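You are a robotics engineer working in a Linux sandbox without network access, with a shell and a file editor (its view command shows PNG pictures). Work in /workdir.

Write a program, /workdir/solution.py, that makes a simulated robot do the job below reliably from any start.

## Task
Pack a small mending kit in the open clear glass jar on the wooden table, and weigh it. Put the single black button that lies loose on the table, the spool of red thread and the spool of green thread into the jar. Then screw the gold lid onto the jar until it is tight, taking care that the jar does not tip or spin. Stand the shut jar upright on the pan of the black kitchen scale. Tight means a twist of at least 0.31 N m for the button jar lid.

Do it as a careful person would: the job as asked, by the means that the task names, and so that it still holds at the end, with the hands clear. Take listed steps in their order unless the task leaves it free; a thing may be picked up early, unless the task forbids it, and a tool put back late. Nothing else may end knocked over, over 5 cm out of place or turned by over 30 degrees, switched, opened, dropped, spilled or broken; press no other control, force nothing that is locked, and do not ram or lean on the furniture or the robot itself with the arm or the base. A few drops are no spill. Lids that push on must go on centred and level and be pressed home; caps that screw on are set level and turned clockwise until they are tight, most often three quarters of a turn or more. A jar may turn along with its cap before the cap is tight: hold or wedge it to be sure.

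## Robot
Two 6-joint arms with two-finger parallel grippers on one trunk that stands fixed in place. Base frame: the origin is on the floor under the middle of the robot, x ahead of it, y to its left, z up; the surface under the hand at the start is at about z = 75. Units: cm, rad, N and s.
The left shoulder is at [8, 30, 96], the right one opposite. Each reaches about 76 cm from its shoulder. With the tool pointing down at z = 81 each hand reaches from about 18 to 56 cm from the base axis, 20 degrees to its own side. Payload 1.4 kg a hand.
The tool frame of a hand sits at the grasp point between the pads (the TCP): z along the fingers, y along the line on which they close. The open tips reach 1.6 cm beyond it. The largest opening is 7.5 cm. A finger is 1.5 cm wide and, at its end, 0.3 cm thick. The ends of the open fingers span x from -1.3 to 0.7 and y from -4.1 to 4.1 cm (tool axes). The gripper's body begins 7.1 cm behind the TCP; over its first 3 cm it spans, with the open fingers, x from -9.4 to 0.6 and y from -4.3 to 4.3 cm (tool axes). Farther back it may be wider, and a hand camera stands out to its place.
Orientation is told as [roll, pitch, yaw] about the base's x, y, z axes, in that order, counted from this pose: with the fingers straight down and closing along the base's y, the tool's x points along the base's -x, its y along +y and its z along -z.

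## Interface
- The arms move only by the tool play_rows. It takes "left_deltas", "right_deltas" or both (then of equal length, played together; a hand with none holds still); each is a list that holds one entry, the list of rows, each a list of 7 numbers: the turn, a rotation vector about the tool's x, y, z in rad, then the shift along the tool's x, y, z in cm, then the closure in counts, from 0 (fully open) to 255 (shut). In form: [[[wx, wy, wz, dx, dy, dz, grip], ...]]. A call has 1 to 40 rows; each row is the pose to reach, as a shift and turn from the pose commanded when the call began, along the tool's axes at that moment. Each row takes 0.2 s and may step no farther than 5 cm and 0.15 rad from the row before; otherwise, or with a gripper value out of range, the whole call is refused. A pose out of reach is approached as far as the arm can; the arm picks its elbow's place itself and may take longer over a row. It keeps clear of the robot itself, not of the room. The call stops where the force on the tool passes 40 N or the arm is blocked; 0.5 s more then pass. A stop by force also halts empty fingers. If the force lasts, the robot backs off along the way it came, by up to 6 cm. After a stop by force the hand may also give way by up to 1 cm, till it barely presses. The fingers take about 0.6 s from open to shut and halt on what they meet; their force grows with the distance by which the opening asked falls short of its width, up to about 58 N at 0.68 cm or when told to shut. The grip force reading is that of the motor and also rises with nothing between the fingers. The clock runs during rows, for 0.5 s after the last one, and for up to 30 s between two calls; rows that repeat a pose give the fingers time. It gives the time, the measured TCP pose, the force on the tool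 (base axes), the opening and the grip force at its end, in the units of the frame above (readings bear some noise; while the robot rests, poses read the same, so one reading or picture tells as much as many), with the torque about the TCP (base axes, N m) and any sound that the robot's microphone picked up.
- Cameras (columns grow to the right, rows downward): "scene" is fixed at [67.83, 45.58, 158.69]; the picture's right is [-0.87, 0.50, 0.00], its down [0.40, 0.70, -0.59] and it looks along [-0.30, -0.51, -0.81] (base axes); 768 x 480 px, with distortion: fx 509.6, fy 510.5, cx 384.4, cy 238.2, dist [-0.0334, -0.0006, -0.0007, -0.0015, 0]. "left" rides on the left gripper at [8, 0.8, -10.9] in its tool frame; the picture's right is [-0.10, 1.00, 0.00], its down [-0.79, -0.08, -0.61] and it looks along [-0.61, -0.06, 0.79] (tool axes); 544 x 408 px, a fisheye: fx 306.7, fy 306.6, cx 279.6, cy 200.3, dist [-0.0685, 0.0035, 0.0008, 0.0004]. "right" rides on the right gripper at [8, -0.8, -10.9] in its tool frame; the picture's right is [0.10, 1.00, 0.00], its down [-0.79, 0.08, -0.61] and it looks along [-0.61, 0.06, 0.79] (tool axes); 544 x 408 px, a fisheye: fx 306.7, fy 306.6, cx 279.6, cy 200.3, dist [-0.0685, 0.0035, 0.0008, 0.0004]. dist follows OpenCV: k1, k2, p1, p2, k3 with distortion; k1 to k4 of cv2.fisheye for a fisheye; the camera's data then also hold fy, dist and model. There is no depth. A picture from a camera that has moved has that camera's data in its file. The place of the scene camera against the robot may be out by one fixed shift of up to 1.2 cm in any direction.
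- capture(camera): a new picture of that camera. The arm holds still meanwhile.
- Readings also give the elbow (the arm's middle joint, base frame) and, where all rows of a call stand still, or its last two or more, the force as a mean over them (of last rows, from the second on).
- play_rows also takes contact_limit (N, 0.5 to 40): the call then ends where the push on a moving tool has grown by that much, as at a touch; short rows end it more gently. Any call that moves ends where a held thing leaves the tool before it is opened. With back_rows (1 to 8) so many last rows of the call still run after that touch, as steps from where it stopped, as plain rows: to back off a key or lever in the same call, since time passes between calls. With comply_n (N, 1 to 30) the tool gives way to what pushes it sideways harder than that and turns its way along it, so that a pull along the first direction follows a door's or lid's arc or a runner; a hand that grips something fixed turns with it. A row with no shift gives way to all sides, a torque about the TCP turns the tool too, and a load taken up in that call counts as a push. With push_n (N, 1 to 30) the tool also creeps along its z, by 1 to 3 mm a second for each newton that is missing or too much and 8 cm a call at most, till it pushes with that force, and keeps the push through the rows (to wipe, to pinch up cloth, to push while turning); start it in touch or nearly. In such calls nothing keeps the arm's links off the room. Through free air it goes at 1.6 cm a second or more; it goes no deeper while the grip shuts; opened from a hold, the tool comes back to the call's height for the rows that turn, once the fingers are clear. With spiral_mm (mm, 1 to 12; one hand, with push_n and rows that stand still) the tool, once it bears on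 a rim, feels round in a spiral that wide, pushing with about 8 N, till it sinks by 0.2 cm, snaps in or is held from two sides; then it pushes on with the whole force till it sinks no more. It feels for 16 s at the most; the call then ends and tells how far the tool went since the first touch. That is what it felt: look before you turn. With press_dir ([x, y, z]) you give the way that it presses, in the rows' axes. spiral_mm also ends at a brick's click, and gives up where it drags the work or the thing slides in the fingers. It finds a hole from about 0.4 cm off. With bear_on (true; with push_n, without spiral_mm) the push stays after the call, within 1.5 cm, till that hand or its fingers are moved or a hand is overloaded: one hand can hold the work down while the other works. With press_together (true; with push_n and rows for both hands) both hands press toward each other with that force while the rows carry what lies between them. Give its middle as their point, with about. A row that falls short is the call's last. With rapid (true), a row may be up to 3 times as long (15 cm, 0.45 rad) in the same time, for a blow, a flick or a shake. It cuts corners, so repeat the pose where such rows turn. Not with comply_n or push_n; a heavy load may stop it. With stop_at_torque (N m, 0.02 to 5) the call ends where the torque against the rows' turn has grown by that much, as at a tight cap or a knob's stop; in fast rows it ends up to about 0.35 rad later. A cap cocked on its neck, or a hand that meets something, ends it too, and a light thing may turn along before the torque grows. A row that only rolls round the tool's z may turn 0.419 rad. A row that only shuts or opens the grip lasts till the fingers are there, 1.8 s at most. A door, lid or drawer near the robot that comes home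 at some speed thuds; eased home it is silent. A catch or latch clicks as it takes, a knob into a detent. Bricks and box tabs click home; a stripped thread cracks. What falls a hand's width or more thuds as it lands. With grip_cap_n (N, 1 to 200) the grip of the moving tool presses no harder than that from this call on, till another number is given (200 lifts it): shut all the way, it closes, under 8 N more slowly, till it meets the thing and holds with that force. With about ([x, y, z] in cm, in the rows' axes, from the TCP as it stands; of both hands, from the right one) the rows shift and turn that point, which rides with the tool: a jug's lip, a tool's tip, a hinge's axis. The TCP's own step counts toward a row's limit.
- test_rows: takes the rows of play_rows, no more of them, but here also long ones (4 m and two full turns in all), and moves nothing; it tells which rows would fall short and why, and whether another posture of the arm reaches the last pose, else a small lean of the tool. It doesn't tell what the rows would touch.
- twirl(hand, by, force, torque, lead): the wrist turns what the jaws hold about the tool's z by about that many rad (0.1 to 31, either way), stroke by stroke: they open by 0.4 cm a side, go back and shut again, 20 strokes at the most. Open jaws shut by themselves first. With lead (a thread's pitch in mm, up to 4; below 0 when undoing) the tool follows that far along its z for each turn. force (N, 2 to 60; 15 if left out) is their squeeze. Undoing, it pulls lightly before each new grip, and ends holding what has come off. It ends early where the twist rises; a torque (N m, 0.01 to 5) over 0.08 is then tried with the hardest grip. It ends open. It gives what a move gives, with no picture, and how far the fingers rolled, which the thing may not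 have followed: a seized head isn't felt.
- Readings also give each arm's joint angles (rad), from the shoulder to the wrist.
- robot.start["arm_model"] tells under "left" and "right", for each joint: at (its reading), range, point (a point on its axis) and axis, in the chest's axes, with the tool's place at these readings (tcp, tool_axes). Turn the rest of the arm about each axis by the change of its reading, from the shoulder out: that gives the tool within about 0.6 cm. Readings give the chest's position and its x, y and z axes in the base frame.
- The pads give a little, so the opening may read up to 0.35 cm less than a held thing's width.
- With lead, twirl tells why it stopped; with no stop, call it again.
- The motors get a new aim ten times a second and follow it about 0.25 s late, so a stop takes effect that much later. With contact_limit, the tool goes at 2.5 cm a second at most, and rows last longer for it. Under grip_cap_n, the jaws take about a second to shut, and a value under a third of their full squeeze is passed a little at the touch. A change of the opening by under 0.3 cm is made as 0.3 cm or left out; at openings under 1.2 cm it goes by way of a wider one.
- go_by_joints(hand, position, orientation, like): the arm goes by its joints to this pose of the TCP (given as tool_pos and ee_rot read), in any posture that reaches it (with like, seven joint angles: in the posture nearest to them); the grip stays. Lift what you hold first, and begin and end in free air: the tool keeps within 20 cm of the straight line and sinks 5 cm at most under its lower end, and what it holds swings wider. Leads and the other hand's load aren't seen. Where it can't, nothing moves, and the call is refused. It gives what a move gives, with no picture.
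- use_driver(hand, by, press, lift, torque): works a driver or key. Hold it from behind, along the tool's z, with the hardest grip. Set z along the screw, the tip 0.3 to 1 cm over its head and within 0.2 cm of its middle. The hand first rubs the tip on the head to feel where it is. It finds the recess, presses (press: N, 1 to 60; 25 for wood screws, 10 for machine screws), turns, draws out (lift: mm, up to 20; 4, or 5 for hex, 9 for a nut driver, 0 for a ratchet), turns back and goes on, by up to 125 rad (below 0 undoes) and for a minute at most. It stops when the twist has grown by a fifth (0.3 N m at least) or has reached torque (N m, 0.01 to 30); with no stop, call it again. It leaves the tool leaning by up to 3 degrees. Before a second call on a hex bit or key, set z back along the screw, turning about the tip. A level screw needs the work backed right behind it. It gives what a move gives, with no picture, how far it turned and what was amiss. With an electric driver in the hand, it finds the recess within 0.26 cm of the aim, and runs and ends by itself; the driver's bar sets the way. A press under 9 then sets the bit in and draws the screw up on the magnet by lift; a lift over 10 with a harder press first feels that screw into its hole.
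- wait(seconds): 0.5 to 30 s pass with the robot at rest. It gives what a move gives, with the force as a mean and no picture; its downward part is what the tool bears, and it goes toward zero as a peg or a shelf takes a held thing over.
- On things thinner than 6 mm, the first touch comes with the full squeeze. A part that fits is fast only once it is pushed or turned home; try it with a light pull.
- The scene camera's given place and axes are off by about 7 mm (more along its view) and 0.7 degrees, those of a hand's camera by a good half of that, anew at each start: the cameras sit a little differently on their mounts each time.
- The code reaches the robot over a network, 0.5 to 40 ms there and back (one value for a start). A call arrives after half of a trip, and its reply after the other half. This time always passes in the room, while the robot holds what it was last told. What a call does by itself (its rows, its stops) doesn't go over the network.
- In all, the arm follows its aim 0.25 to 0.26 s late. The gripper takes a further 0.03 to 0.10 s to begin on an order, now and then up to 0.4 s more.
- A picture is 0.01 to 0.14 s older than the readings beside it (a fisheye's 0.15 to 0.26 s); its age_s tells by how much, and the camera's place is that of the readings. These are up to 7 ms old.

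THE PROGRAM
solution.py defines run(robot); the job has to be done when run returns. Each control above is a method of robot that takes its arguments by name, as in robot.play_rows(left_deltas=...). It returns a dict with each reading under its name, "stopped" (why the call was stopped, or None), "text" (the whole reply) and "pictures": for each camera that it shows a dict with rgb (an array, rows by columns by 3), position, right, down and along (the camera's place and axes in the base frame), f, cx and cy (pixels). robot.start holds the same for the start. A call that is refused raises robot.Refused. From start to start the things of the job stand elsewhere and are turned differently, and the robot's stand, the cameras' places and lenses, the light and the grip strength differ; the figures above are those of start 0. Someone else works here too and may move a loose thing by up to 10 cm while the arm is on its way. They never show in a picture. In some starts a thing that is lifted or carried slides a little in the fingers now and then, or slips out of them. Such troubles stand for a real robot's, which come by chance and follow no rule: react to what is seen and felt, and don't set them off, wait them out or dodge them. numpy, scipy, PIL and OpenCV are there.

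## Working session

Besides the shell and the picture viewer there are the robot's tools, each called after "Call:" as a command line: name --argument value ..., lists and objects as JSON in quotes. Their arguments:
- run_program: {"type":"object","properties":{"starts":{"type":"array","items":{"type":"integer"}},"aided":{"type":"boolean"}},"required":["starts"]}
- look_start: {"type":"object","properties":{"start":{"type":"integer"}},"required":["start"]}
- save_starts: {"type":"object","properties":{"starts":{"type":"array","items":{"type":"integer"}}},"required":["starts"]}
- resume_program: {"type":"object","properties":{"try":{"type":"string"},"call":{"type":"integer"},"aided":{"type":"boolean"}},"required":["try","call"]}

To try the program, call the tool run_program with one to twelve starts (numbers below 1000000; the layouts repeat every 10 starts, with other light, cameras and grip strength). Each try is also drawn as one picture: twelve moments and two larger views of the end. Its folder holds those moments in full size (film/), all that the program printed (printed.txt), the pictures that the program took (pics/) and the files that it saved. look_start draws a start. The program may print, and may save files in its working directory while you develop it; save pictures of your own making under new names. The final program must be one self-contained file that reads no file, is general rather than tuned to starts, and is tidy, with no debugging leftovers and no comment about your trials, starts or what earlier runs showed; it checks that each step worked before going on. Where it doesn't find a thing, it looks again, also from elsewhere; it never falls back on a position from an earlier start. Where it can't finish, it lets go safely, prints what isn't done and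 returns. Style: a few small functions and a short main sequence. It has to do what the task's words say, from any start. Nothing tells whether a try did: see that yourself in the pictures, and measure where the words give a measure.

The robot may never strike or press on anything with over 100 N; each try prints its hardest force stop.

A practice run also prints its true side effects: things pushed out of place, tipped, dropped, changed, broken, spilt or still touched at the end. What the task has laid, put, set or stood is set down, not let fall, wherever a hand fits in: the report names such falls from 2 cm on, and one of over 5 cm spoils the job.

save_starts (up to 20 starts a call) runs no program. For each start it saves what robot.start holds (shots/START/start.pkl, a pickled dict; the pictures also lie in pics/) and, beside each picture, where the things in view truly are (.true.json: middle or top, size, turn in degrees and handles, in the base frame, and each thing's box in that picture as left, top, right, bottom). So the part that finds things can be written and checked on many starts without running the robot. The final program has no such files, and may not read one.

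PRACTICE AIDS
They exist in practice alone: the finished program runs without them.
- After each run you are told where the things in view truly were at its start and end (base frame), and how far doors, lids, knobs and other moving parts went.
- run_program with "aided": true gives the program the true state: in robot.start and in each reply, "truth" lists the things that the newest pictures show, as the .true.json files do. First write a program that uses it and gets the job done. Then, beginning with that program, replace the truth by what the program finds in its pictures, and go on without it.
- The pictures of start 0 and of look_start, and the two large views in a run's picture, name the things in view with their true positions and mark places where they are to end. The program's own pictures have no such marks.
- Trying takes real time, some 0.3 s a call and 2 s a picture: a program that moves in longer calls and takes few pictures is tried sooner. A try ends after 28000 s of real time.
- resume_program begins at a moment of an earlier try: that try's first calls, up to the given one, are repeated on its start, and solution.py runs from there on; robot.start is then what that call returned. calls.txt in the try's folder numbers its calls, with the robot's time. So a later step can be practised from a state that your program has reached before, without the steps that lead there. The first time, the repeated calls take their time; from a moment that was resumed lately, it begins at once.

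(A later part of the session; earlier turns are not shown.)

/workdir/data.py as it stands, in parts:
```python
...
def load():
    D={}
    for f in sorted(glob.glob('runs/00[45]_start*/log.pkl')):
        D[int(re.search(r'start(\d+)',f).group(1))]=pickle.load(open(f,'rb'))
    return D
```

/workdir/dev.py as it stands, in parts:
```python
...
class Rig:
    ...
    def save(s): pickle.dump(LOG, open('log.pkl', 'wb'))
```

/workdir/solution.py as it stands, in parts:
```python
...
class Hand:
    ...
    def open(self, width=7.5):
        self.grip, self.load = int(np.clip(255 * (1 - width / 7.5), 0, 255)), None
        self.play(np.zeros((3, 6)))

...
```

Call:
run_program --starts '[200,211,222,233,244,255,266,277,288,299]'

```text
start 200: the program ran to its end; ended at 377 s after 268 calls; force stops 0; side effects: none; picture: runs/041_start200/film.png
truly, at the start (base frame, cm): button middle [29.3, -6.5, 75.2], turned 44.0 degrees; button jar middle [43.1, 1.0, 79.9], turned -104.0 degrees; thread spool middle [47.7, -27.2, 77.1], turned 169.0 degrees; thread spool middle [38.0, -19.4, 77.1], turned -147.0 degrees; kitchen scale pan top [69.8, 4.8, 76.8], turned -96.0 degrees; button middle [53.7, 24.0, 76.6], turned 116.0 degrees; button middle [54.3, 25.1, 76.2], turned 5.0 degrees; button middle [53.7, 24.0, 75.9], turned 180.0 degrees; button dish middle [55.0, 24.0, 77.1], turned -180.0 degrees; button middle [54.3, 22.9, 76.2], turned -69.0 degrees; button middle [55.7, 25.1, 76.6], turned 79.0 degrees; button middle [55.7, 25.1, 75.9], turned -106.0 degrees; button middle [55.7, 22.9, 76.6], turned 42.0 degrees; button middle [56.3, 24.0, 76.2], turned -32.0 degrees; blank card middle [55.0, -38.0, 75.0], turned -102.0 degrees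; blank card middle [56.2, -23.5, 75.0], turned -71.0 degrees
truly, at the end (base frame, cm): button middle [71.2, 6.5, 77.4], turned 76.0 degrees; button jar middle [69.8, 5.0, 81.7], turned -83.0 degrees; thread spool middle [69.0, 5.3, 79.5], turned -69.0 degrees; thread spool middle [69.5, 4.4, 83.8], turned -104.0 degrees; kitchen scale pan top [69.8, 4.8, 76.8], turned -96.0 degrees; button middle [53.7, 24.0, 76.6], turned 116.0 degrees; blank card middle [55.0, -38.0, 75.0], turned -102.0 degrees; button middle [54.3, 25.1, 76.2], turned 5.0 degrees; button dish middle [55.0, 24.0, 77.1], turned -180.0 degrees; button middle [54.3, 22.9, 76.2], turned -69.0 degrees; button middle [55.7, 25.1, 76.6], turned 79.0 degrees; glue stick middle [57.0, -50.0, 79.8], turned -180.0 degrees; button middle [55.7, 25.1, 75.9], turned -106.0 degrees; button middle [55.7, 22.9, 76.6], turned 42.0 degrees; button middle [56.3, 24.0, 76.2], turned -32.0 degrees; blank card middle [56.2, -23.5, 75.0], turned -71.0 degrees
truly, parts that move: kitchen scale tare button slides from 0 (shut) to 2 (open) mm: -0 at the start, -0 to -0 on the way, -0 at the end; label printer power button slides from 0 (shut) to 2 (open) mm: -0 at the start, -0 to -0 on the way, -0 at the end

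start 211: the program ran to its end; ended at 370 s after 264 calls; force stops 0; side effects: none; picture: runs/041_start211/film.png
truly, at the start (base frame, cm): button middle [28.6, -16.9, 75.2], turned 157.0 degrees; button jar middle [40.7, 0.9, 79.9], turned 133.0 degrees; thread spool middle [47.1, -18.0, 77.1], turned 128.0 degrees; thread spool middle [29.6, -23.9, 77.1], turned 110.0 degrees; kitchen scale pan top [69.8, 14.8, 76.8], turned -96.0 degrees; button jar lid middle [41.0, 20.0, 75.7], turned -180.0 degrees; button middle [53.7, 34.0, 76.6], turned 116.0 degrees; button middle [53.7, 34.0, 75.9], turned 180.0 degrees; button middle [54.3, 32.9, 76.2], turned -69.0 degrees; button dish middle [55.0, 34.0, 77.1], turned -180.0 degrees; button middle [54.3, 35.1, 76.2], turned 5.0 degrees; button middle [55.7, 32.9, 76.6], turned 42.0 degrees; blank card middle [55.0, -28.0, 75.0], turned -102.0 degrees; button middle [55.7, 35.1, 76.6], turned 79.0 degrees; button middle [55.7, 35.1, 75.9], turned -106.0 degrees; button middle [56.3, 34.0, 76.2], turned -32.0 degrees
truly, at the end (base frame, cm): button jar middle [69.6, 15.0, 81.7], turned 160.0 degrees; thread spool middle [70.6, 15.2, 79.7], turned 177.0 degrees; thread spool middle [68.9, 14.9, 83.9], turned 166.0 degrees; kitchen scale pan top [69.8, 14.8, 76.8], turned -96.0 degrees; button middle [53.7, 34.0, 76.6], turned 116.0 degrees; button middle [54.3, 35.1, 76.2], turned 5.0 degrees; button middle [54.3, 32.9, 76.2], turned -69.0 degrees; button dish middle [55.0, 34.0, 77.1], turned -180.0 degrees; button middle [55.7, 35.1, 76.6], turned 79.0 degrees; button middle [55.7, 32.9, 76.6], turned 42.0 degrees; glue stick middle [57.0, -40.0, 79.8], turned -180.0 degrees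; button middle [55.7, 35.1, 75.9], turned -106.0 degrees; button middle [56.3, 34.0, 76.2], turned -32.0 degrees; blank card middle [55.0, -28.0, 75.0], turned -102.0 degrees; plotter pen middle [56.7, -46.4, 75.8], turned -103.0 degrees; plotter pen middle [57.9, -54.6, 75.8], turned 96.0 degrees
truly, parts that move: kitchen scale tare button slides from 0 (shut) to 2 (open) mm: -0 at the start, -0 to -0 on the way, -0 at the end; label printer power button slides from 0 (shut) to 2 (open) mm: -0 at the start, -0 to -0 on the way, -0 at the end

start 222: the program ran to its end; ended at 433 s after 308 calls; force stops 0; side effects: none; picture: runs/041_start222/film.png
truly, at the start (base frame, cm): button middle [22.4, -21.6, 75.2], turned 33.0 degrees; button jar middle [41.3, -12.4, 79.9], turned 83.0 degrees; thread spool middle [27.6, -9.9, 77.1], turned -178.0 degrees; thread spool middle [30.9, -25.8, 77.1], turned -11.0 degrees; kitchen scale pan top [64.8, 4.8, 76.8], turned -96.0 degrees; button middle [48.7, 24.0, 76.6], turned 116.0 degrees; button middle [49.3, 25.1, 76.2], turned 5.0 degrees; button middle [48.7, 24.0, 75.9], turned 180.0 degrees; button dish middle [50.0, 24.0, 77.1], turned -180.0 degrees; button middle [50.7, 25.1, 76.6], turned 79.0 degrees; button middle [49.3, 22.9, 76.2], turned -69.0 degrees; button middle [50.7, 22.9, 76.6], turned 42.0 degrees; button middle [51.3, 24.0, 76.2], turned -32.0 degrees; blank card middle [50.0, -38.0, 75.0], turned -102.0 degrees; blank card middle [51.2, -23.5, 75.0], turned -71.0 degrees; button jar lid middle [36.0, 10.0, 75.7], turned -180.0 degrees
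truly, at the end (base frame, cm): button middle [65.3, 4.9, 77.4], turned 56.0 degrees; button jar middle [64.8, 4.4, 81.7], turned 109.0 degrees; thread spool middle [63.9, 3.2, 79.5], turned 170.0 degrees; thread spool middle [64.9, 4.8, 83.8], turned 56.0 degrees; kitchen scale pan top [64.8, 4.8, 76.8], turned -96.0 degrees; blank card middle [50.0, -38.0, 75.0], turned -102.0 degrees; glue stick middle [52.0, -50.0, 79.8], turned -180.0 degrees; button middle [48.7, 24.0, 76.6], turned 116.0 degrees; button middle [49.3, 25.1, 76.2], turned 5.0 degrees; button dish middle [50.0, 24.0, 77.1], turned -180.0 degrees; button middle [50.7, 25.1, 76.6], turned 79.0 degrees; button middle [49.3, 22.9, 76.2], turned -69.0 degrees; button middle [50.7, 22.9, 76.6], turned 42.0 degrees; button middle [51.3, 24.0, 76.2], turned -32.0 degrees; blank card middle [51.2, -23.5, 75.0], turned -71.0 degrees; plotter pen middle [51.7, -56.4, 75.8], turned -103.0 degrees
truly, parts that move: kitchen scale tare button slides from 0 (shut) to 2 (open) mm: -0 at the start, -0 to -0 on the way, -0 at the end; label printer power button slides from 0 (shut) to 2 (open) mm: -0 at the start, -0 to -0 on the way, -0 at the end

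start 233: the program ran to its end; ended at 357 s after 268 calls; force stops 0; side effects: none; picture: runs/041_start233/film.png
truly, at the start (base frame, cm): button middle [19.1, -1.9, 75.2], turned -65.0 degrees; button jar middle [37.2, 3.3, 79.9], turned -161.0 degrees; thread spool middle [35.5, -12.1, 77.1], turned -161.0 degrees; thread spool middle [35.0, -27.3, 77.1], turned -86.0 degrees; kitchen scale pan top [64.8, 14.8, 76.8], turned -96.0 degrees; button middle [48.7, 34.0, 76.6], turned 116.0 degrees; button middle [49.3, 32.9, 76.2], turned -69.0 degrees; button jar lid middle [36.0, 20.0, 75.7], turned -180.0 degrees; button middle [48.7, 34.0, 75.9], turned 180.0 degrees; button dish middle [50.0, 34.0, 77.1], turned -180.0 degrees; blank card middle [50.0, -28.0, 75.0], turned -102.0 degrees; button middle [50.7, 32.9, 76.6], turned 42.0 degrees; button middle [49.3, 35.1, 76.2], turned 5.0 degrees; button middle [50.7, 35.1, 76.6], turned 79.0 degrees; glue stick middle [52.0, -40.0, 79.8], turned -180.0 degrees; button middle [51.3, 34.0, 76.2], turned -32.0 degrees
truly, at the end (base frame, cm): button jar middle [64.8, 14.5, 81.7], turned -140.0 degrees; thread spool middle [63.9, 14.0, 78.6], turned -153.0 degrees; thread spool middle [65.6, 14.9, 80.9], turned -14.0 degrees; kitchen scale pan top [64.8, 14.8, 76.8], turned -96.0 degrees; button middle [48.7, 34.0, 76.6], turned 116.0 degrees; button middle [49.3, 35.1, 76.2], turned 5.0 degrees; button middle [49.3, 32.9, 76.2], turned -69.0 degrees; button dish middle [50.0, 34.0, 77.1], turned -180.0 degrees; button middle [50.7, 35.1, 76.6], turned 79.0 degrees; button middle [50.7, 32.9, 76.6], turned 42.0 degrees; button middle [51.3, 34.0, 76.2], turned -32.0 degrees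; glue stick middle [52.0, -40.0, 79.8], turned -180.0 degrees; blank card middle [50.0, -28.0, 75.0], turned -102.0 degrees; plotter pen middle [51.7, -46.4, 75.8], turned -103.0 degrees; plotter pen middle [52.9, -54.6, 75.8], turned 96.0 degrees; blank card middle [51.2, -13.5, 75.0], turned -71.0 degrees
truly, parts that move: kitchen scale tare button slides from 0 (shut) to 2 (open) mm: -0 at the start, -0 to -0 on the way, -0 at the end; label printer power button slides from 0 (shut) to 2 (open) mm: -0 at the start, -0 to -0 on the way, -0 at the end

start 244: the program ran to its end; ended at 360 s after 261 calls; force stops 0; side effects: none; picture: runs/041_start244/film.png
truly, at the start (base frame, cm): button middle [37.1, -3.4, 75.2], turned -117.0 degrees; button jar middle [40.3, -10.2, 79.9], turned 172.0 degrees; thread spool middle [37.5, -20.5, 77.1], turned 94.0 degrees; thread spool middle [47.5, -20.5, 77.1], turned -18.0 degrees; kitchen scale pan top [69.8, 9.8, 76.8], turned -96.0 degrees; button middle [53.7, 29.0, 76.6], turned 116.0 degrees; button middle [53.7, 29.0, 75.9], turned 180.0 degrees; button middle [54.3, 30.1, 76.2], turned 5.0 degrees; button middle [54.3, 27.9, 76.2], turned -69.0 degrees; button dish middle [55.0, 29.0, 77.1], turned -180.0 degrees; button jar lid middle [41.0, 15.0, 75.7], turned -180.0 degrees; button middle [55.7, 30.1, 76.6], turned 79.0 degrees; button middle [55.7, 27.9, 76.6], turned 42.0 degrees; blank card middle [55.0, -33.0, 75.0], turned -102.0 degrees; button middle [56.3, 29.0, 76.2], turned -32.0 degrees; glue stick middle [57.0, -45.0, 79.8], turned -180.0 degrees
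truly, at the end (base frame, cm): button middle [70.3, 8.3, 77.4], turned -150.0 degrees; button jar middle [68.6, 9.3, 81.7], turned -153.0 degrees; thread spool middle [68.9, 9.6, 79.6], turned 39.0 degrees; thread spool middle [68.0, 9.6, 83.8], turned 29.0 degrees; kitchen scale pan top [69.8, 9.8, 76.8], turned -96.0 degrees; button middle [53.7, 29.0, 76.6], turned 116.0 degrees; button middle [54.3, 30.1, 76.2], turned 5.0 degrees; glue stick middle [57.0, -45.0, 79.8], turned -180.0 degrees; button middle [54.3, 27.9, 76.2], turned -69.0 degrees; button dish middle [55.0, 29.0, 77.1], turned -180.0 degrees; blank card middle [55.0, -33.0, 75.0], turned -102.0 degrees; button middle [55.7, 30.1, 76.6], turned 79.0 degrees; button middle [55.7, 27.9, 76.6], turned 42.0 degrees; button middle [56.3, 29.0, 76.2], turned -32.0 degrees; plotter pen middle [56.7, -51.4, 75.8], turned -103.0 degrees
truly, parts that move: kitchen scale tare button slides from 0 (shut) to 2 (open) mm: -0 at the start, -0 to -0 on the way, -0 at the end; label printer power button slides from 0 (shut) to 2 (open) mm: -0 at the start, -0 to -0 on the way, -0 at the end

start 255: the program ran to its end; ended at 371 s after 270 calls; force stops 0; side effects: none; picture: runs/041_start255/film.png
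truly, at the start (base frame, cm): button middle [33.3, -20.7, 75.2], turned 94.0 degrees; button jar middle [35.5, -8.7, 79.9], turned 22.0 degrees; thread spool middle [49.5, -30.0, 77.1], turned -13.0 degrees; thread spool middle [31.6, -28.4, 77.1], turned -12.0 degrees; kitchen scale pan top [74.8, 4.8, 76.8], turned -96.0 degrees; button middle [58.7, 24.0, 76.6], turned 116.0 degrees; button middle [59.3, 25.1, 76.2], turned 5.0 degrees; button jar lid middle [46.0, 10.0, 75.7], turned -180.0 degrees; button dish middle [60.0, 24.0, 77.1], turned -180.0 degrees; button middle [59.3, 22.9, 76.2], turned -69.0 degrees; button middle [60.7, 25.1, 76.6], turned 79.0 degrees; blank card middle [60.0, -38.0, 75.0], turned -102.0 degrees; button middle [60.7, 25.1, 75.9], turned -106.0 degrees; button middle [60.7, 22.9, 76.6], turned 42.0 degrees; blank card middle [61.2, -23.5, 75.0], turned -71.0 degrees; button middle [61.3, 24.0, 76.2], turned -32.0 degrees
truly, at the end (base frame, cm): button middle [72.2, 5.8, 77.4], turned 148.0 degrees; button jar middle [72.2, 5.8, 81.7], turned 52.0 degrees; thread spool middle [72.5, 7.4, 79.6], turned 92.0 degrees; thread spool middle [72.2, 5.3, 83.8], turned 50.0 degrees; kitchen scale pan top [74.8, 4.8, 76.8], turned -96.0 degrees; button middle [58.7, 24.0, 76.6], turned 116.0 degrees; button middle [59.3, 25.1, 76.2], turned 5.0 degrees
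truly, parts that move: kitchen scale tare button slides from 0 (shut) to 2 (open) mm: -0 at the start, -0 to -0 on the way, -0 at the end; label printer power button slides from 0 (shut) to 2 (open) mm: -0 at the start, -0 to -0 on the way, -0 at the end

start 266: the program ran to its end; ended at 352 s after 257 calls; force stops 0; side effects: none; picture: runs/041_start266/film.png
truly, at the start (base frame, cm): button middle [31.7, -18.6, 75.2], turned -17.0 degrees; button jar middle [37.0, 4.4, 79.9], turned 114.0 degrees; thread spool middle [33.1, -7.2, 77.1], turned 119.0 degrees; thread spool middle [43.6, -24.5, 77.1], turned -92.0 degrees; kitchen scale pan top [69.8, 14.8, 76.8], turned -96.0 degrees; button jar lid middle [41.0, 20.0, 75.7], turned -180.0 degrees; button middle [53.7, 34.0, 76.6], turned 116.0 degrees; button middle [53.7, 34.0, 75.9], turned 180.0 degrees; button middle [54.3, 32.9, 76.2], turned -69.0 degrees; button dish middle [55.0, 34.0, 77.1], turned -180.0 degrees; button middle [54.3, 35.1, 76.2], turned 5.0 degrees; button middle [55.7, 32.9, 76.6], turned 42.0 degrees; blank card middle [55.0, -28.0, 75.0], turned -102.0 degrees; button middle [55.7, 35.1, 76.6], turned 79.0 degrees; button middle [55.7, 35.1, 75.9], turned -106.0 degrees; button middle [56.3, 34.0, 76.2], turned -32.0 degrees
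truly, at the end (base frame, cm): button middle [69.0, 12.8, 77.4], turned -86.0 degrees; button jar middle [70.2, 14.4, 81.7], turned 134.0 degrees; thread spool middle [70.4, 14.9, 79.3], turned 112.0 degrees; thread spool middle [70.8, 14.7, 82.3], turned -21.0 degrees; kitchen scale pan top [69.8, 14.8, 76.8], turned -96.0 degrees; button middle [53.7, 34.0, 76.6], turned 116.0 degrees; button middle [54.3, 35.1, 76.2], turned 5.0 degrees; button middle [54.3, 32.9, 76.2], turned -69.0 degrees; button dish middle [55.0, 34.0, 77.1], turned -180.0 degrees; button middle [55.7, 35.1, 76.6], turned 79.0 degrees; button middle [55.7, 32.9, 76.6], turned 42.0 degrees; button middle [55.7, 35.1, 75.9], turned -106.0 degrees; button middle [56.3, 34.0, 76.2], turned -32.0 degrees; glue stick middle [57.0, -40.0, 79.8], turned -180.0 degrees; blank card middle [55.0, -28.0, 75.0], turned -102.0 degrees; plotter pen middle [56.7, -46.4, 75.8], turned -103.0 degrees
truly, parts that move: kitchen scale tare button slides from 0 (shut) to 2 (open) mm: -0 at the start, -0 to -0 on the way, -0 at the end; label printer power button slides from 0 (shut) to 2 (open) mm: -0 at the start, -0 to -0 on the way, -0 at the end

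start 277: the program ran to its end; ended at 413 s after 288 calls; force stops 0; side effects: none; picture: runs/041_start277/film.png
truly, at the start (base frame, cm): button middle [37.6, -11.6, 75.2], turned 77.0 degrees; button jar middle [37.8, -3.5, 79.9], turned -36.0 degrees; thread spool middle [47.6, -23.9, 77.1], turned 75.0 degrees; thread spool middle [40.9, -33.7, 77.1], turned 75.0 degrees; kitchen scale pan top [74.8, 4.8, 76.8], turned -96.0 degrees; button middle [58.7, 24.0, 76.6], turned 116.0 degrees; button middle [59.3, 25.1, 76.2], turned 5.0 degrees; button dish middle [60.0, 24.0, 77.1], turned -180.0 degrees; button middle [59.3, 22.9, 76.2], turned -69.0 degrees; button jar lid middle [46.0, 10.0, 75.7], turned -180.0 degrees; button middle [60.7, 25.1, 76.6], turned 79.0 degrees; button middle [60.7, 22.9, 76.6], turned 42.0 degrees; button middle [61.3, 24.0, 76.2], turned -32.0 degrees; blank card middle [60.0, -38.0, 75.0], turned -102.0 degrees; blank card middle [61.2, -23.5, 75.0], turned -71.0 degrees; glue stick middle [62.0, -50.0, 79.8], turned -180.0 degrees
truly, at the end (base frame, cm): button jar middle [72.5, 4.9, 81.7], turned -17.0 degrees; thread spool middle [72.1, 4.9, 79.7], turned 123.0 degrees; thread spool middle [72.5, 5.2, 84.0], turned 139.0 degrees; kitchen scale pan top [74.8, 4.8, 76.8], turned -96.0 degrees; blank card middle [60.0, -38.0, 75.0], turned -102.0 degrees; button middle [58.7, 24.0, 76.6], turned 116.0 degrees; glue stick middle [62.0, -50.0, 79.8], turned -180.0 degrees; button dish middle [60.0, 24.0, 77.1], turned -180.0 degrees; button middle [59.3, 22.9, 76.2], turned -69.0 degrees; button middle [60.7, 25.1, 76.6], turned 79.0 degrees; button middle [60.7, 22.9, 76.6], turned 42.0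 degrees; blank card middle [61.2, -23.5, 75.0], turned -71.0 degrees; button middle [61.3, 24.0, 76.2], turned -32.0 degrees
truly, parts that move: kitchen scale tare button slides from 0 (shut) to 2 (open) mm: -0 at the start, -0 to -0 on the way, -0 at the end; label printer power button slides from 0 (shut) to 2 (open) mm: -0 at the start, -0 to -0 on the way, -0 at the end

start 288: the program ran to its end; ended at 361 s after 326 calls; force stops 0; side effects: none; picture: runs/041_start288/film.png
truly, at the start (base frame, cm): button middle [22.0, 7.5, 75.2], turned 132.0 degrees; button jar middle [35.1, 6.7, 79.9], turned -80.0 degrees; thread spool middle [31.7, -23.3, 77.1], turned -35.0 degrees; thread spool middle [22.4, -17.2, 77.1], turned -28.0 degrees; kitchen scale pan top [64.8, 14.8, 76.8], turned -96.0 degrees; button middle [48.7, 34.0, 76.6], turned 116.0 degrees; button middle [49.3, 32.9, 76.2], turned -69.0 degrees; button jar lid middle [36.0, 20.0, 75.7], turned -180.0 degrees; button middle [48.7, 34.0, 75.9], turned 180.0 degrees; button dish middle [50.0, 34.0, 77.1], turned -180.0 degrees; button middle [50.7, 32.9, 76.6], turned 42.0 degrees; button middle [49.3, 35.1, 76.2], turned 5.0 degrees; blank card middle [50.0, -28.0, 75.0], turned -102.0 degrees; button middle [50.7, 35.1, 76.6], turned 79.0 degrees; button middle [51.3, 34.0, 76.2], turned -32.0 degrees; glue stick middle [52.0, -40.0, 79.8], turned -180.0 degrees
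truly, at the end (base frame, cm): button middle [65.2, 14.2, 77.4], turned -157.0 degrees; button jar middle [64.9, 13.8, 81.7], turned -61.0 degrees; thread spool middle [65.3, 14.8, 79.7], turned 20.0 degrees; thread spool middle [64.9, 13.0, 83.9], turned 16.0 degrees; kitchen scale pan top [64.8, 14.8, 76.8], turned -96.0 degrees; button middle [48.7, 34.0, 76.6], turned 116.0 degrees; glue stick middle [52.0, -40.0, 79.8], turned -180.0 degrees; button dish middle [50.0, 34.0, 77.1], turned -180.0 degrees; button middle [50.7, 35.1, 76.6], turned 79.0 degrees; blank card middle [50.0, -28.0, 75.0], turned -102.0 degrees; plotter pen middle [51.7, -46.4, 75.8], turned -103.0 degrees; plotter pen middle [52.9, -54.6, 75.8], turned 96.0 degrees; blank card middle [51.2, -13.5, 75.0], turned -71.0 degrees
truly, parts that move: kitchen scale tare button slides from 0 (shut) to 2 (open) mm: -0 at the start, -0 to -0 on the way, -0 at the end; label printer power button slides from 0 (shut) to 2 (open) mm: -0 at the start, -0 to -0 on the way, -0 at the end

start 299: the program ran to its end; ended at 357 s after 265 calls; force stops 0; side effects: none; picture: runs/041_start299/film.png
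truly, at the start (base frame, cm): button middle [28.3, 1.9, 75.2], turned -17.0 degrees; button jar middle [47.1, -2.9, 79.9], turned 115.0 degrees; thread spool middle [35.5, -20.1, 77.1], turned 89.0 degrees; thread spool middle [23.1, -26.9, 77.1], turned 86.0 degrees; kitchen scale pan top [69.8, 9.8, 76.8], turned -96.0 degrees; button middle [53.7, 29.0, 76.6], turned 116.0 degrees; button middle [53.7, 29.0, 75.9], turned 180.0 degrees; button middle [54.3, 30.1, 76.2], turned 5.0 degrees; button middle [54.3, 27.9, 76.2], turned -69.0 degrees; button dish middle [55.0, 29.0, 77.1], turned -180.0 degrees; button jar lid middle [41.0, 15.0, 75.7], turned -180.0 degrees; button middle [55.7, 30.1, 76.6], turned 79.0 degrees; button middle [55.7, 27.9, 76.6], turned 42.0 degrees; blank card middle [55.0, -33.0, 75.0], turned -102.0 degrees; button middle [56.3, 29.0, 76.2], turned -32.0 degrees; glue stick middle [57.0, -45.0, 79.8], turned -180.0 degrees
truly, at the end (base frame, cm): button middle [69.1, 9.8, 77.4], turned -17.0 degrees; button jar middle [69.8, 9.8, 81.7], turned 146.0 degrees; thread spool middle [70.6, 10.4, 78.6], turned 39.0 degrees; thread spool middle [71.0, 10.7, 81.5], turned 165.0 degrees; kitchen scale pan top [69.8, 9.8, 76.8], turned -96.0 degrees; button middle [53.7, 29.0, 76.6], turned 116.0 degrees; button middle [54.3, 30.1, 76.2], turned 5.0 degrees; button dish middle [55.0, 29.0, 77.1], turned -180.0 degrees; button middle [54.3, 27.9, 76.2], turned -69.0 degrees; button middle [55.7, 30.1, 76.6], turned 79.0 degrees; blank card middle [55.0, -33.0, 75.0], turned -102.0 degrees; glue stick middle [57.0, -45.0, 79.8], turned -180.0 degrees; button middle [55.7, 27.9, 76.6], turned 42.0 degrees; button middle [56.3, 29.0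, 76.2], turned -32.0 degrees; plotter pen middle [56.7, -51.4, 75.8], turned -103.0 degrees; blank card middle [56.2, -18.5, 75.0], turned -71.0 degrees
truly, parts that move: kitchen scale tare button slides from 0 (shut) to 2 (open) mm: -0 at the start, -0 to -0 on the way, -0 at the end; label printer power button slides from 0 (shut) to 2 (open) mm: -0 at the start, -0 to -0 on the way, -0 at the end
```

```bash
cd /workdir; ls runs/041_start211 runs/041_start211/film; ls runs/041_start211/pics | tr '\n' ' ' | cut -c1-1500; echo; sed -n '1,3p;215,222p' runs/041_start211/calls.txt | cut -c1-220; wc -c runs/041_start*/printed.txt | head -12; grep -c -i 'stopp\|left the tool' runs/041_start*/calls.txt
```

```text
runs/041_start211:
calls.txt
film
film.png
pics
printed.txt
solution.py

runs/041_start211/film:
00_0s.png
01_17s.png
02_31s.png
03_78s.png
04_100s.png
05_128s.png
06_152s.png
07_190s.png
08_240s.png
09_298s.png
10_336s.png
11_370s.png
000_left.json 000_left.png 000_right.json 000_right.png 000_scene.json 000_scene.png 006_scene.json 006_scene.png 010_left.json 010_left.png 015_left.json 015_left.png 016_scene.json 016_scene.png 023_right.json 023_right.png 028_right.json 028_right.png 029_scene.json 029_scene.png 038_right.json 038_right.png 044_right.json 044_right.png 059_right.json 059_right.png 062_right.json 062_right.png 071_right.json 071_right.png 079_right.json 079_right.png 085_right.json 085_right.png 093_right.json 093_right.png 096_right.json 096_right.png 104_right.json 104_right.png 112_right.json 112_right.png 117_right.json 117_right.png 125_right.json 125_right.png 129_right.json 129_right.png 137_right.json 137_right.png 141_right.json 141_right.png 145_right.json 145_right.png 150_right.json 150_right.png 153_right.json 153_right.png 162_left.json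 162_left.png 167_left.json 167_left.png 176_right.json 176_right.png 179_right.json 179_right.png 182_right.json 182_right.png 189_right.json 189_right.png 194_left.json 194_left.png 209_right.json 209_right.png 223_right.json 223_right.png 237_right.json 237_right.png 250_right.json 250_right.png 265_right.json 265_right.png 274_scene.json 274_scene.png 283_scene.json 283_scene.png 296_scene.json 296_scene.png 297_scene.json 297_scene.png 

1 1.2 s play_rows
2 3.5 s play_rows
3 4.7 s play_rows
215 299.6 s play_rows
216 300.8 s play_rows
217 301.9 s play_rows
218 303.7 s play_rows
219 303.7 s capture
220 306.9 s play_rows
221 307.8 s play_rows
222 308.8 s play_rows
0 runs/041_start200/printed.txt
0 runs/041_start211/printed.txt
0 runs/041_start222/printed.txt
0 runs/041_start233/printed.txt
0 runs/041_start244/printed.txt
0 runs/041_start255/printed.txt
0 runs/041_start266/printed.txt
0 runs/041_start277/printed.txt
0 runs/041_start288/printed.txt
0 runs/041_start299/printed.txt
0 total
runs/041_start200/calls.txt:0
runs/041_start211/calls.txt:0
runs/041_start222/calls.txt:0
runs/041_start233/calls.txt:0
runs/041_start244/calls.txt:0
runs/041_start255/calls.txt:0
runs/041_start266/calls.txt:0
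runs/041_start277/calls.txt:0
runs/041_start288/calls.txt:0
runs/041_start299/calls.txt:0
```

View /workdir/runs/041_start277/film.png

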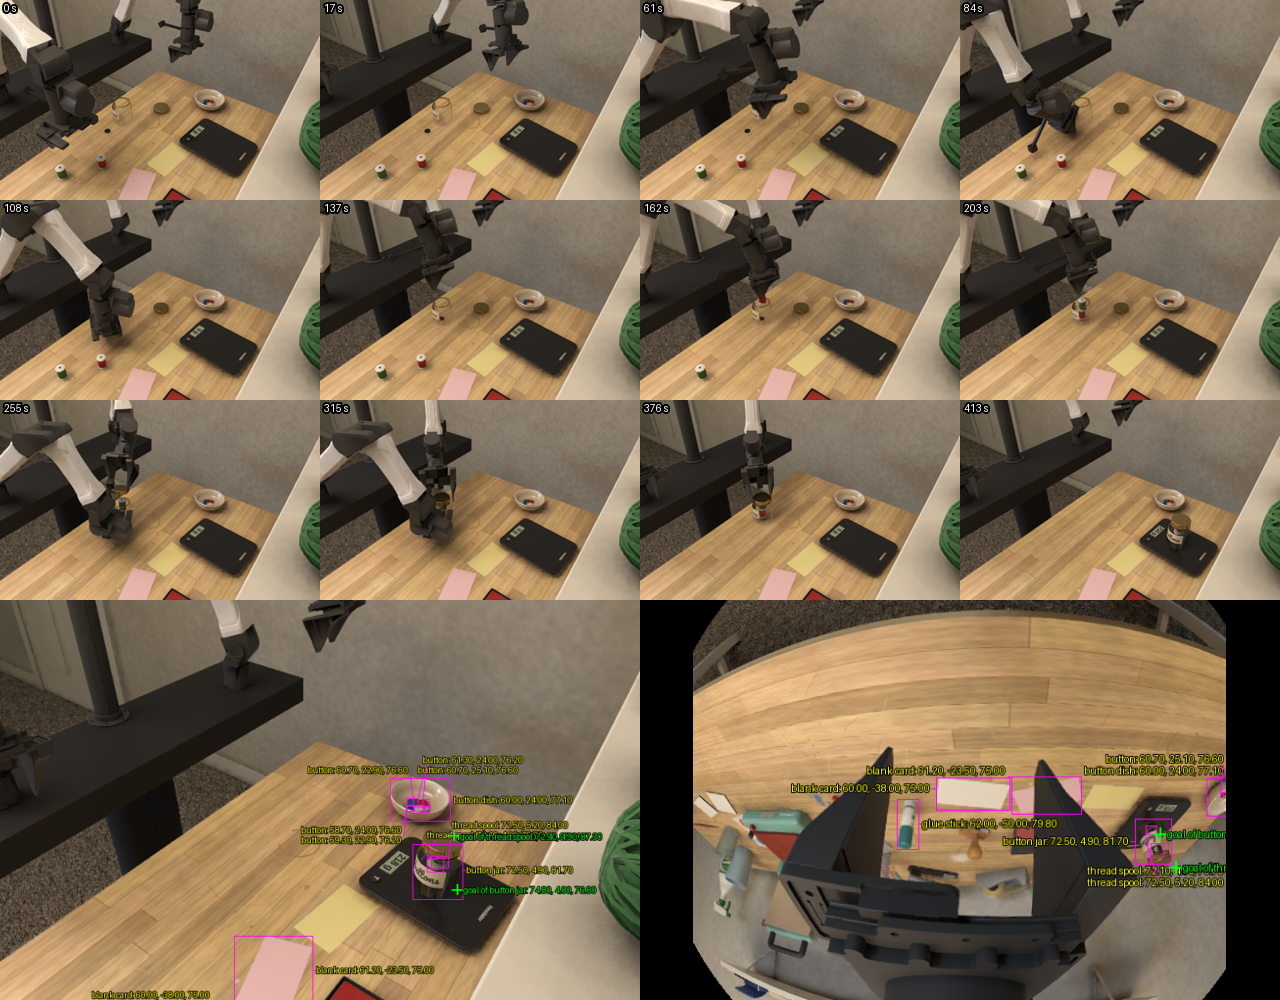

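```bash
cd /workdir && cat > ends.py <<'EOF'
# ends.py RUN: per start, the jar after the button went in, and the jar on the scale at the end
import sys,glob,json,numpy as np
from PIL import Image, ImageDraw
sys.path.insert(0,'.')
import importlib.util
spec=importlib.util.spec_from_file_location('s','solution.py'); S=importlib.util.module_from_spec(spec); spec.loader.exec_module(S)
PAN={0:(69.8,4.8),1:(69.8,14.8),2:(64.8,4.8),3:(64.8,14.8),4:(69.8,9.8),5:(74.8,4.8),6:(69.8,14.8),7:(74.8,4.8),8:(64.8,14.8),9:(69.8,9.8)}
D=sorted(glob.glob('runs/'+sys.argv[1]+'_*')); n=(len(D)+1)//2; W=Image.new('RGB',(320*n,320*2))
for k,d in enumerate(D):
    s=int(d.split('start')[-1]); f=sorted(glob.glob(d+'/pics/*_scene.png'))[-1]; c=json.load(open(f[:-3]+'json'))
    c=c.get('camera',c) if isinstance(c.get('camera'),dict) else c
    p=np.array([PAN[s%10][0]-3.5,PAN[s%10][1],79.5]); A=np.column_stack([c[x] for x in('right','down','along')])
    q=(p-c['position'])@A; u,v=q[:2]/q[2]*c['f']+[c['cx'],c['cy']]; r=14*c['f']/q[2]
    im=Image.open(f).convert('RGB').crop((int(u-r),int(v-r),int(u+r),int(v+r))).resize((320,320),Image.LANCZOS)
    ImageDraw.Draw(im).text((4,4),str(s),fill=(0,255,255)); W.paste(im,(320*(k%n),320*(k//n)))
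W.save('v/a.png')
EOF
python3 ends.py 041 && python3 - <<'EOF'
import glob
from PIL import Image
W=Image.new('RGB',(408*3,306*2))
for k,s in enumerate((211,233)):
    F=sorted(glob.glob(f'/workdir/runs/041_start{s}/pics/*_right.png'))
    for j,f in enumerate(F[6:9]): W.paste(Image.open(f).convert('RGB').resize((408,306)),(408*j,306*k))
W.save('/workdir/v/b.png')
EOF
```

```text
(no output)
```

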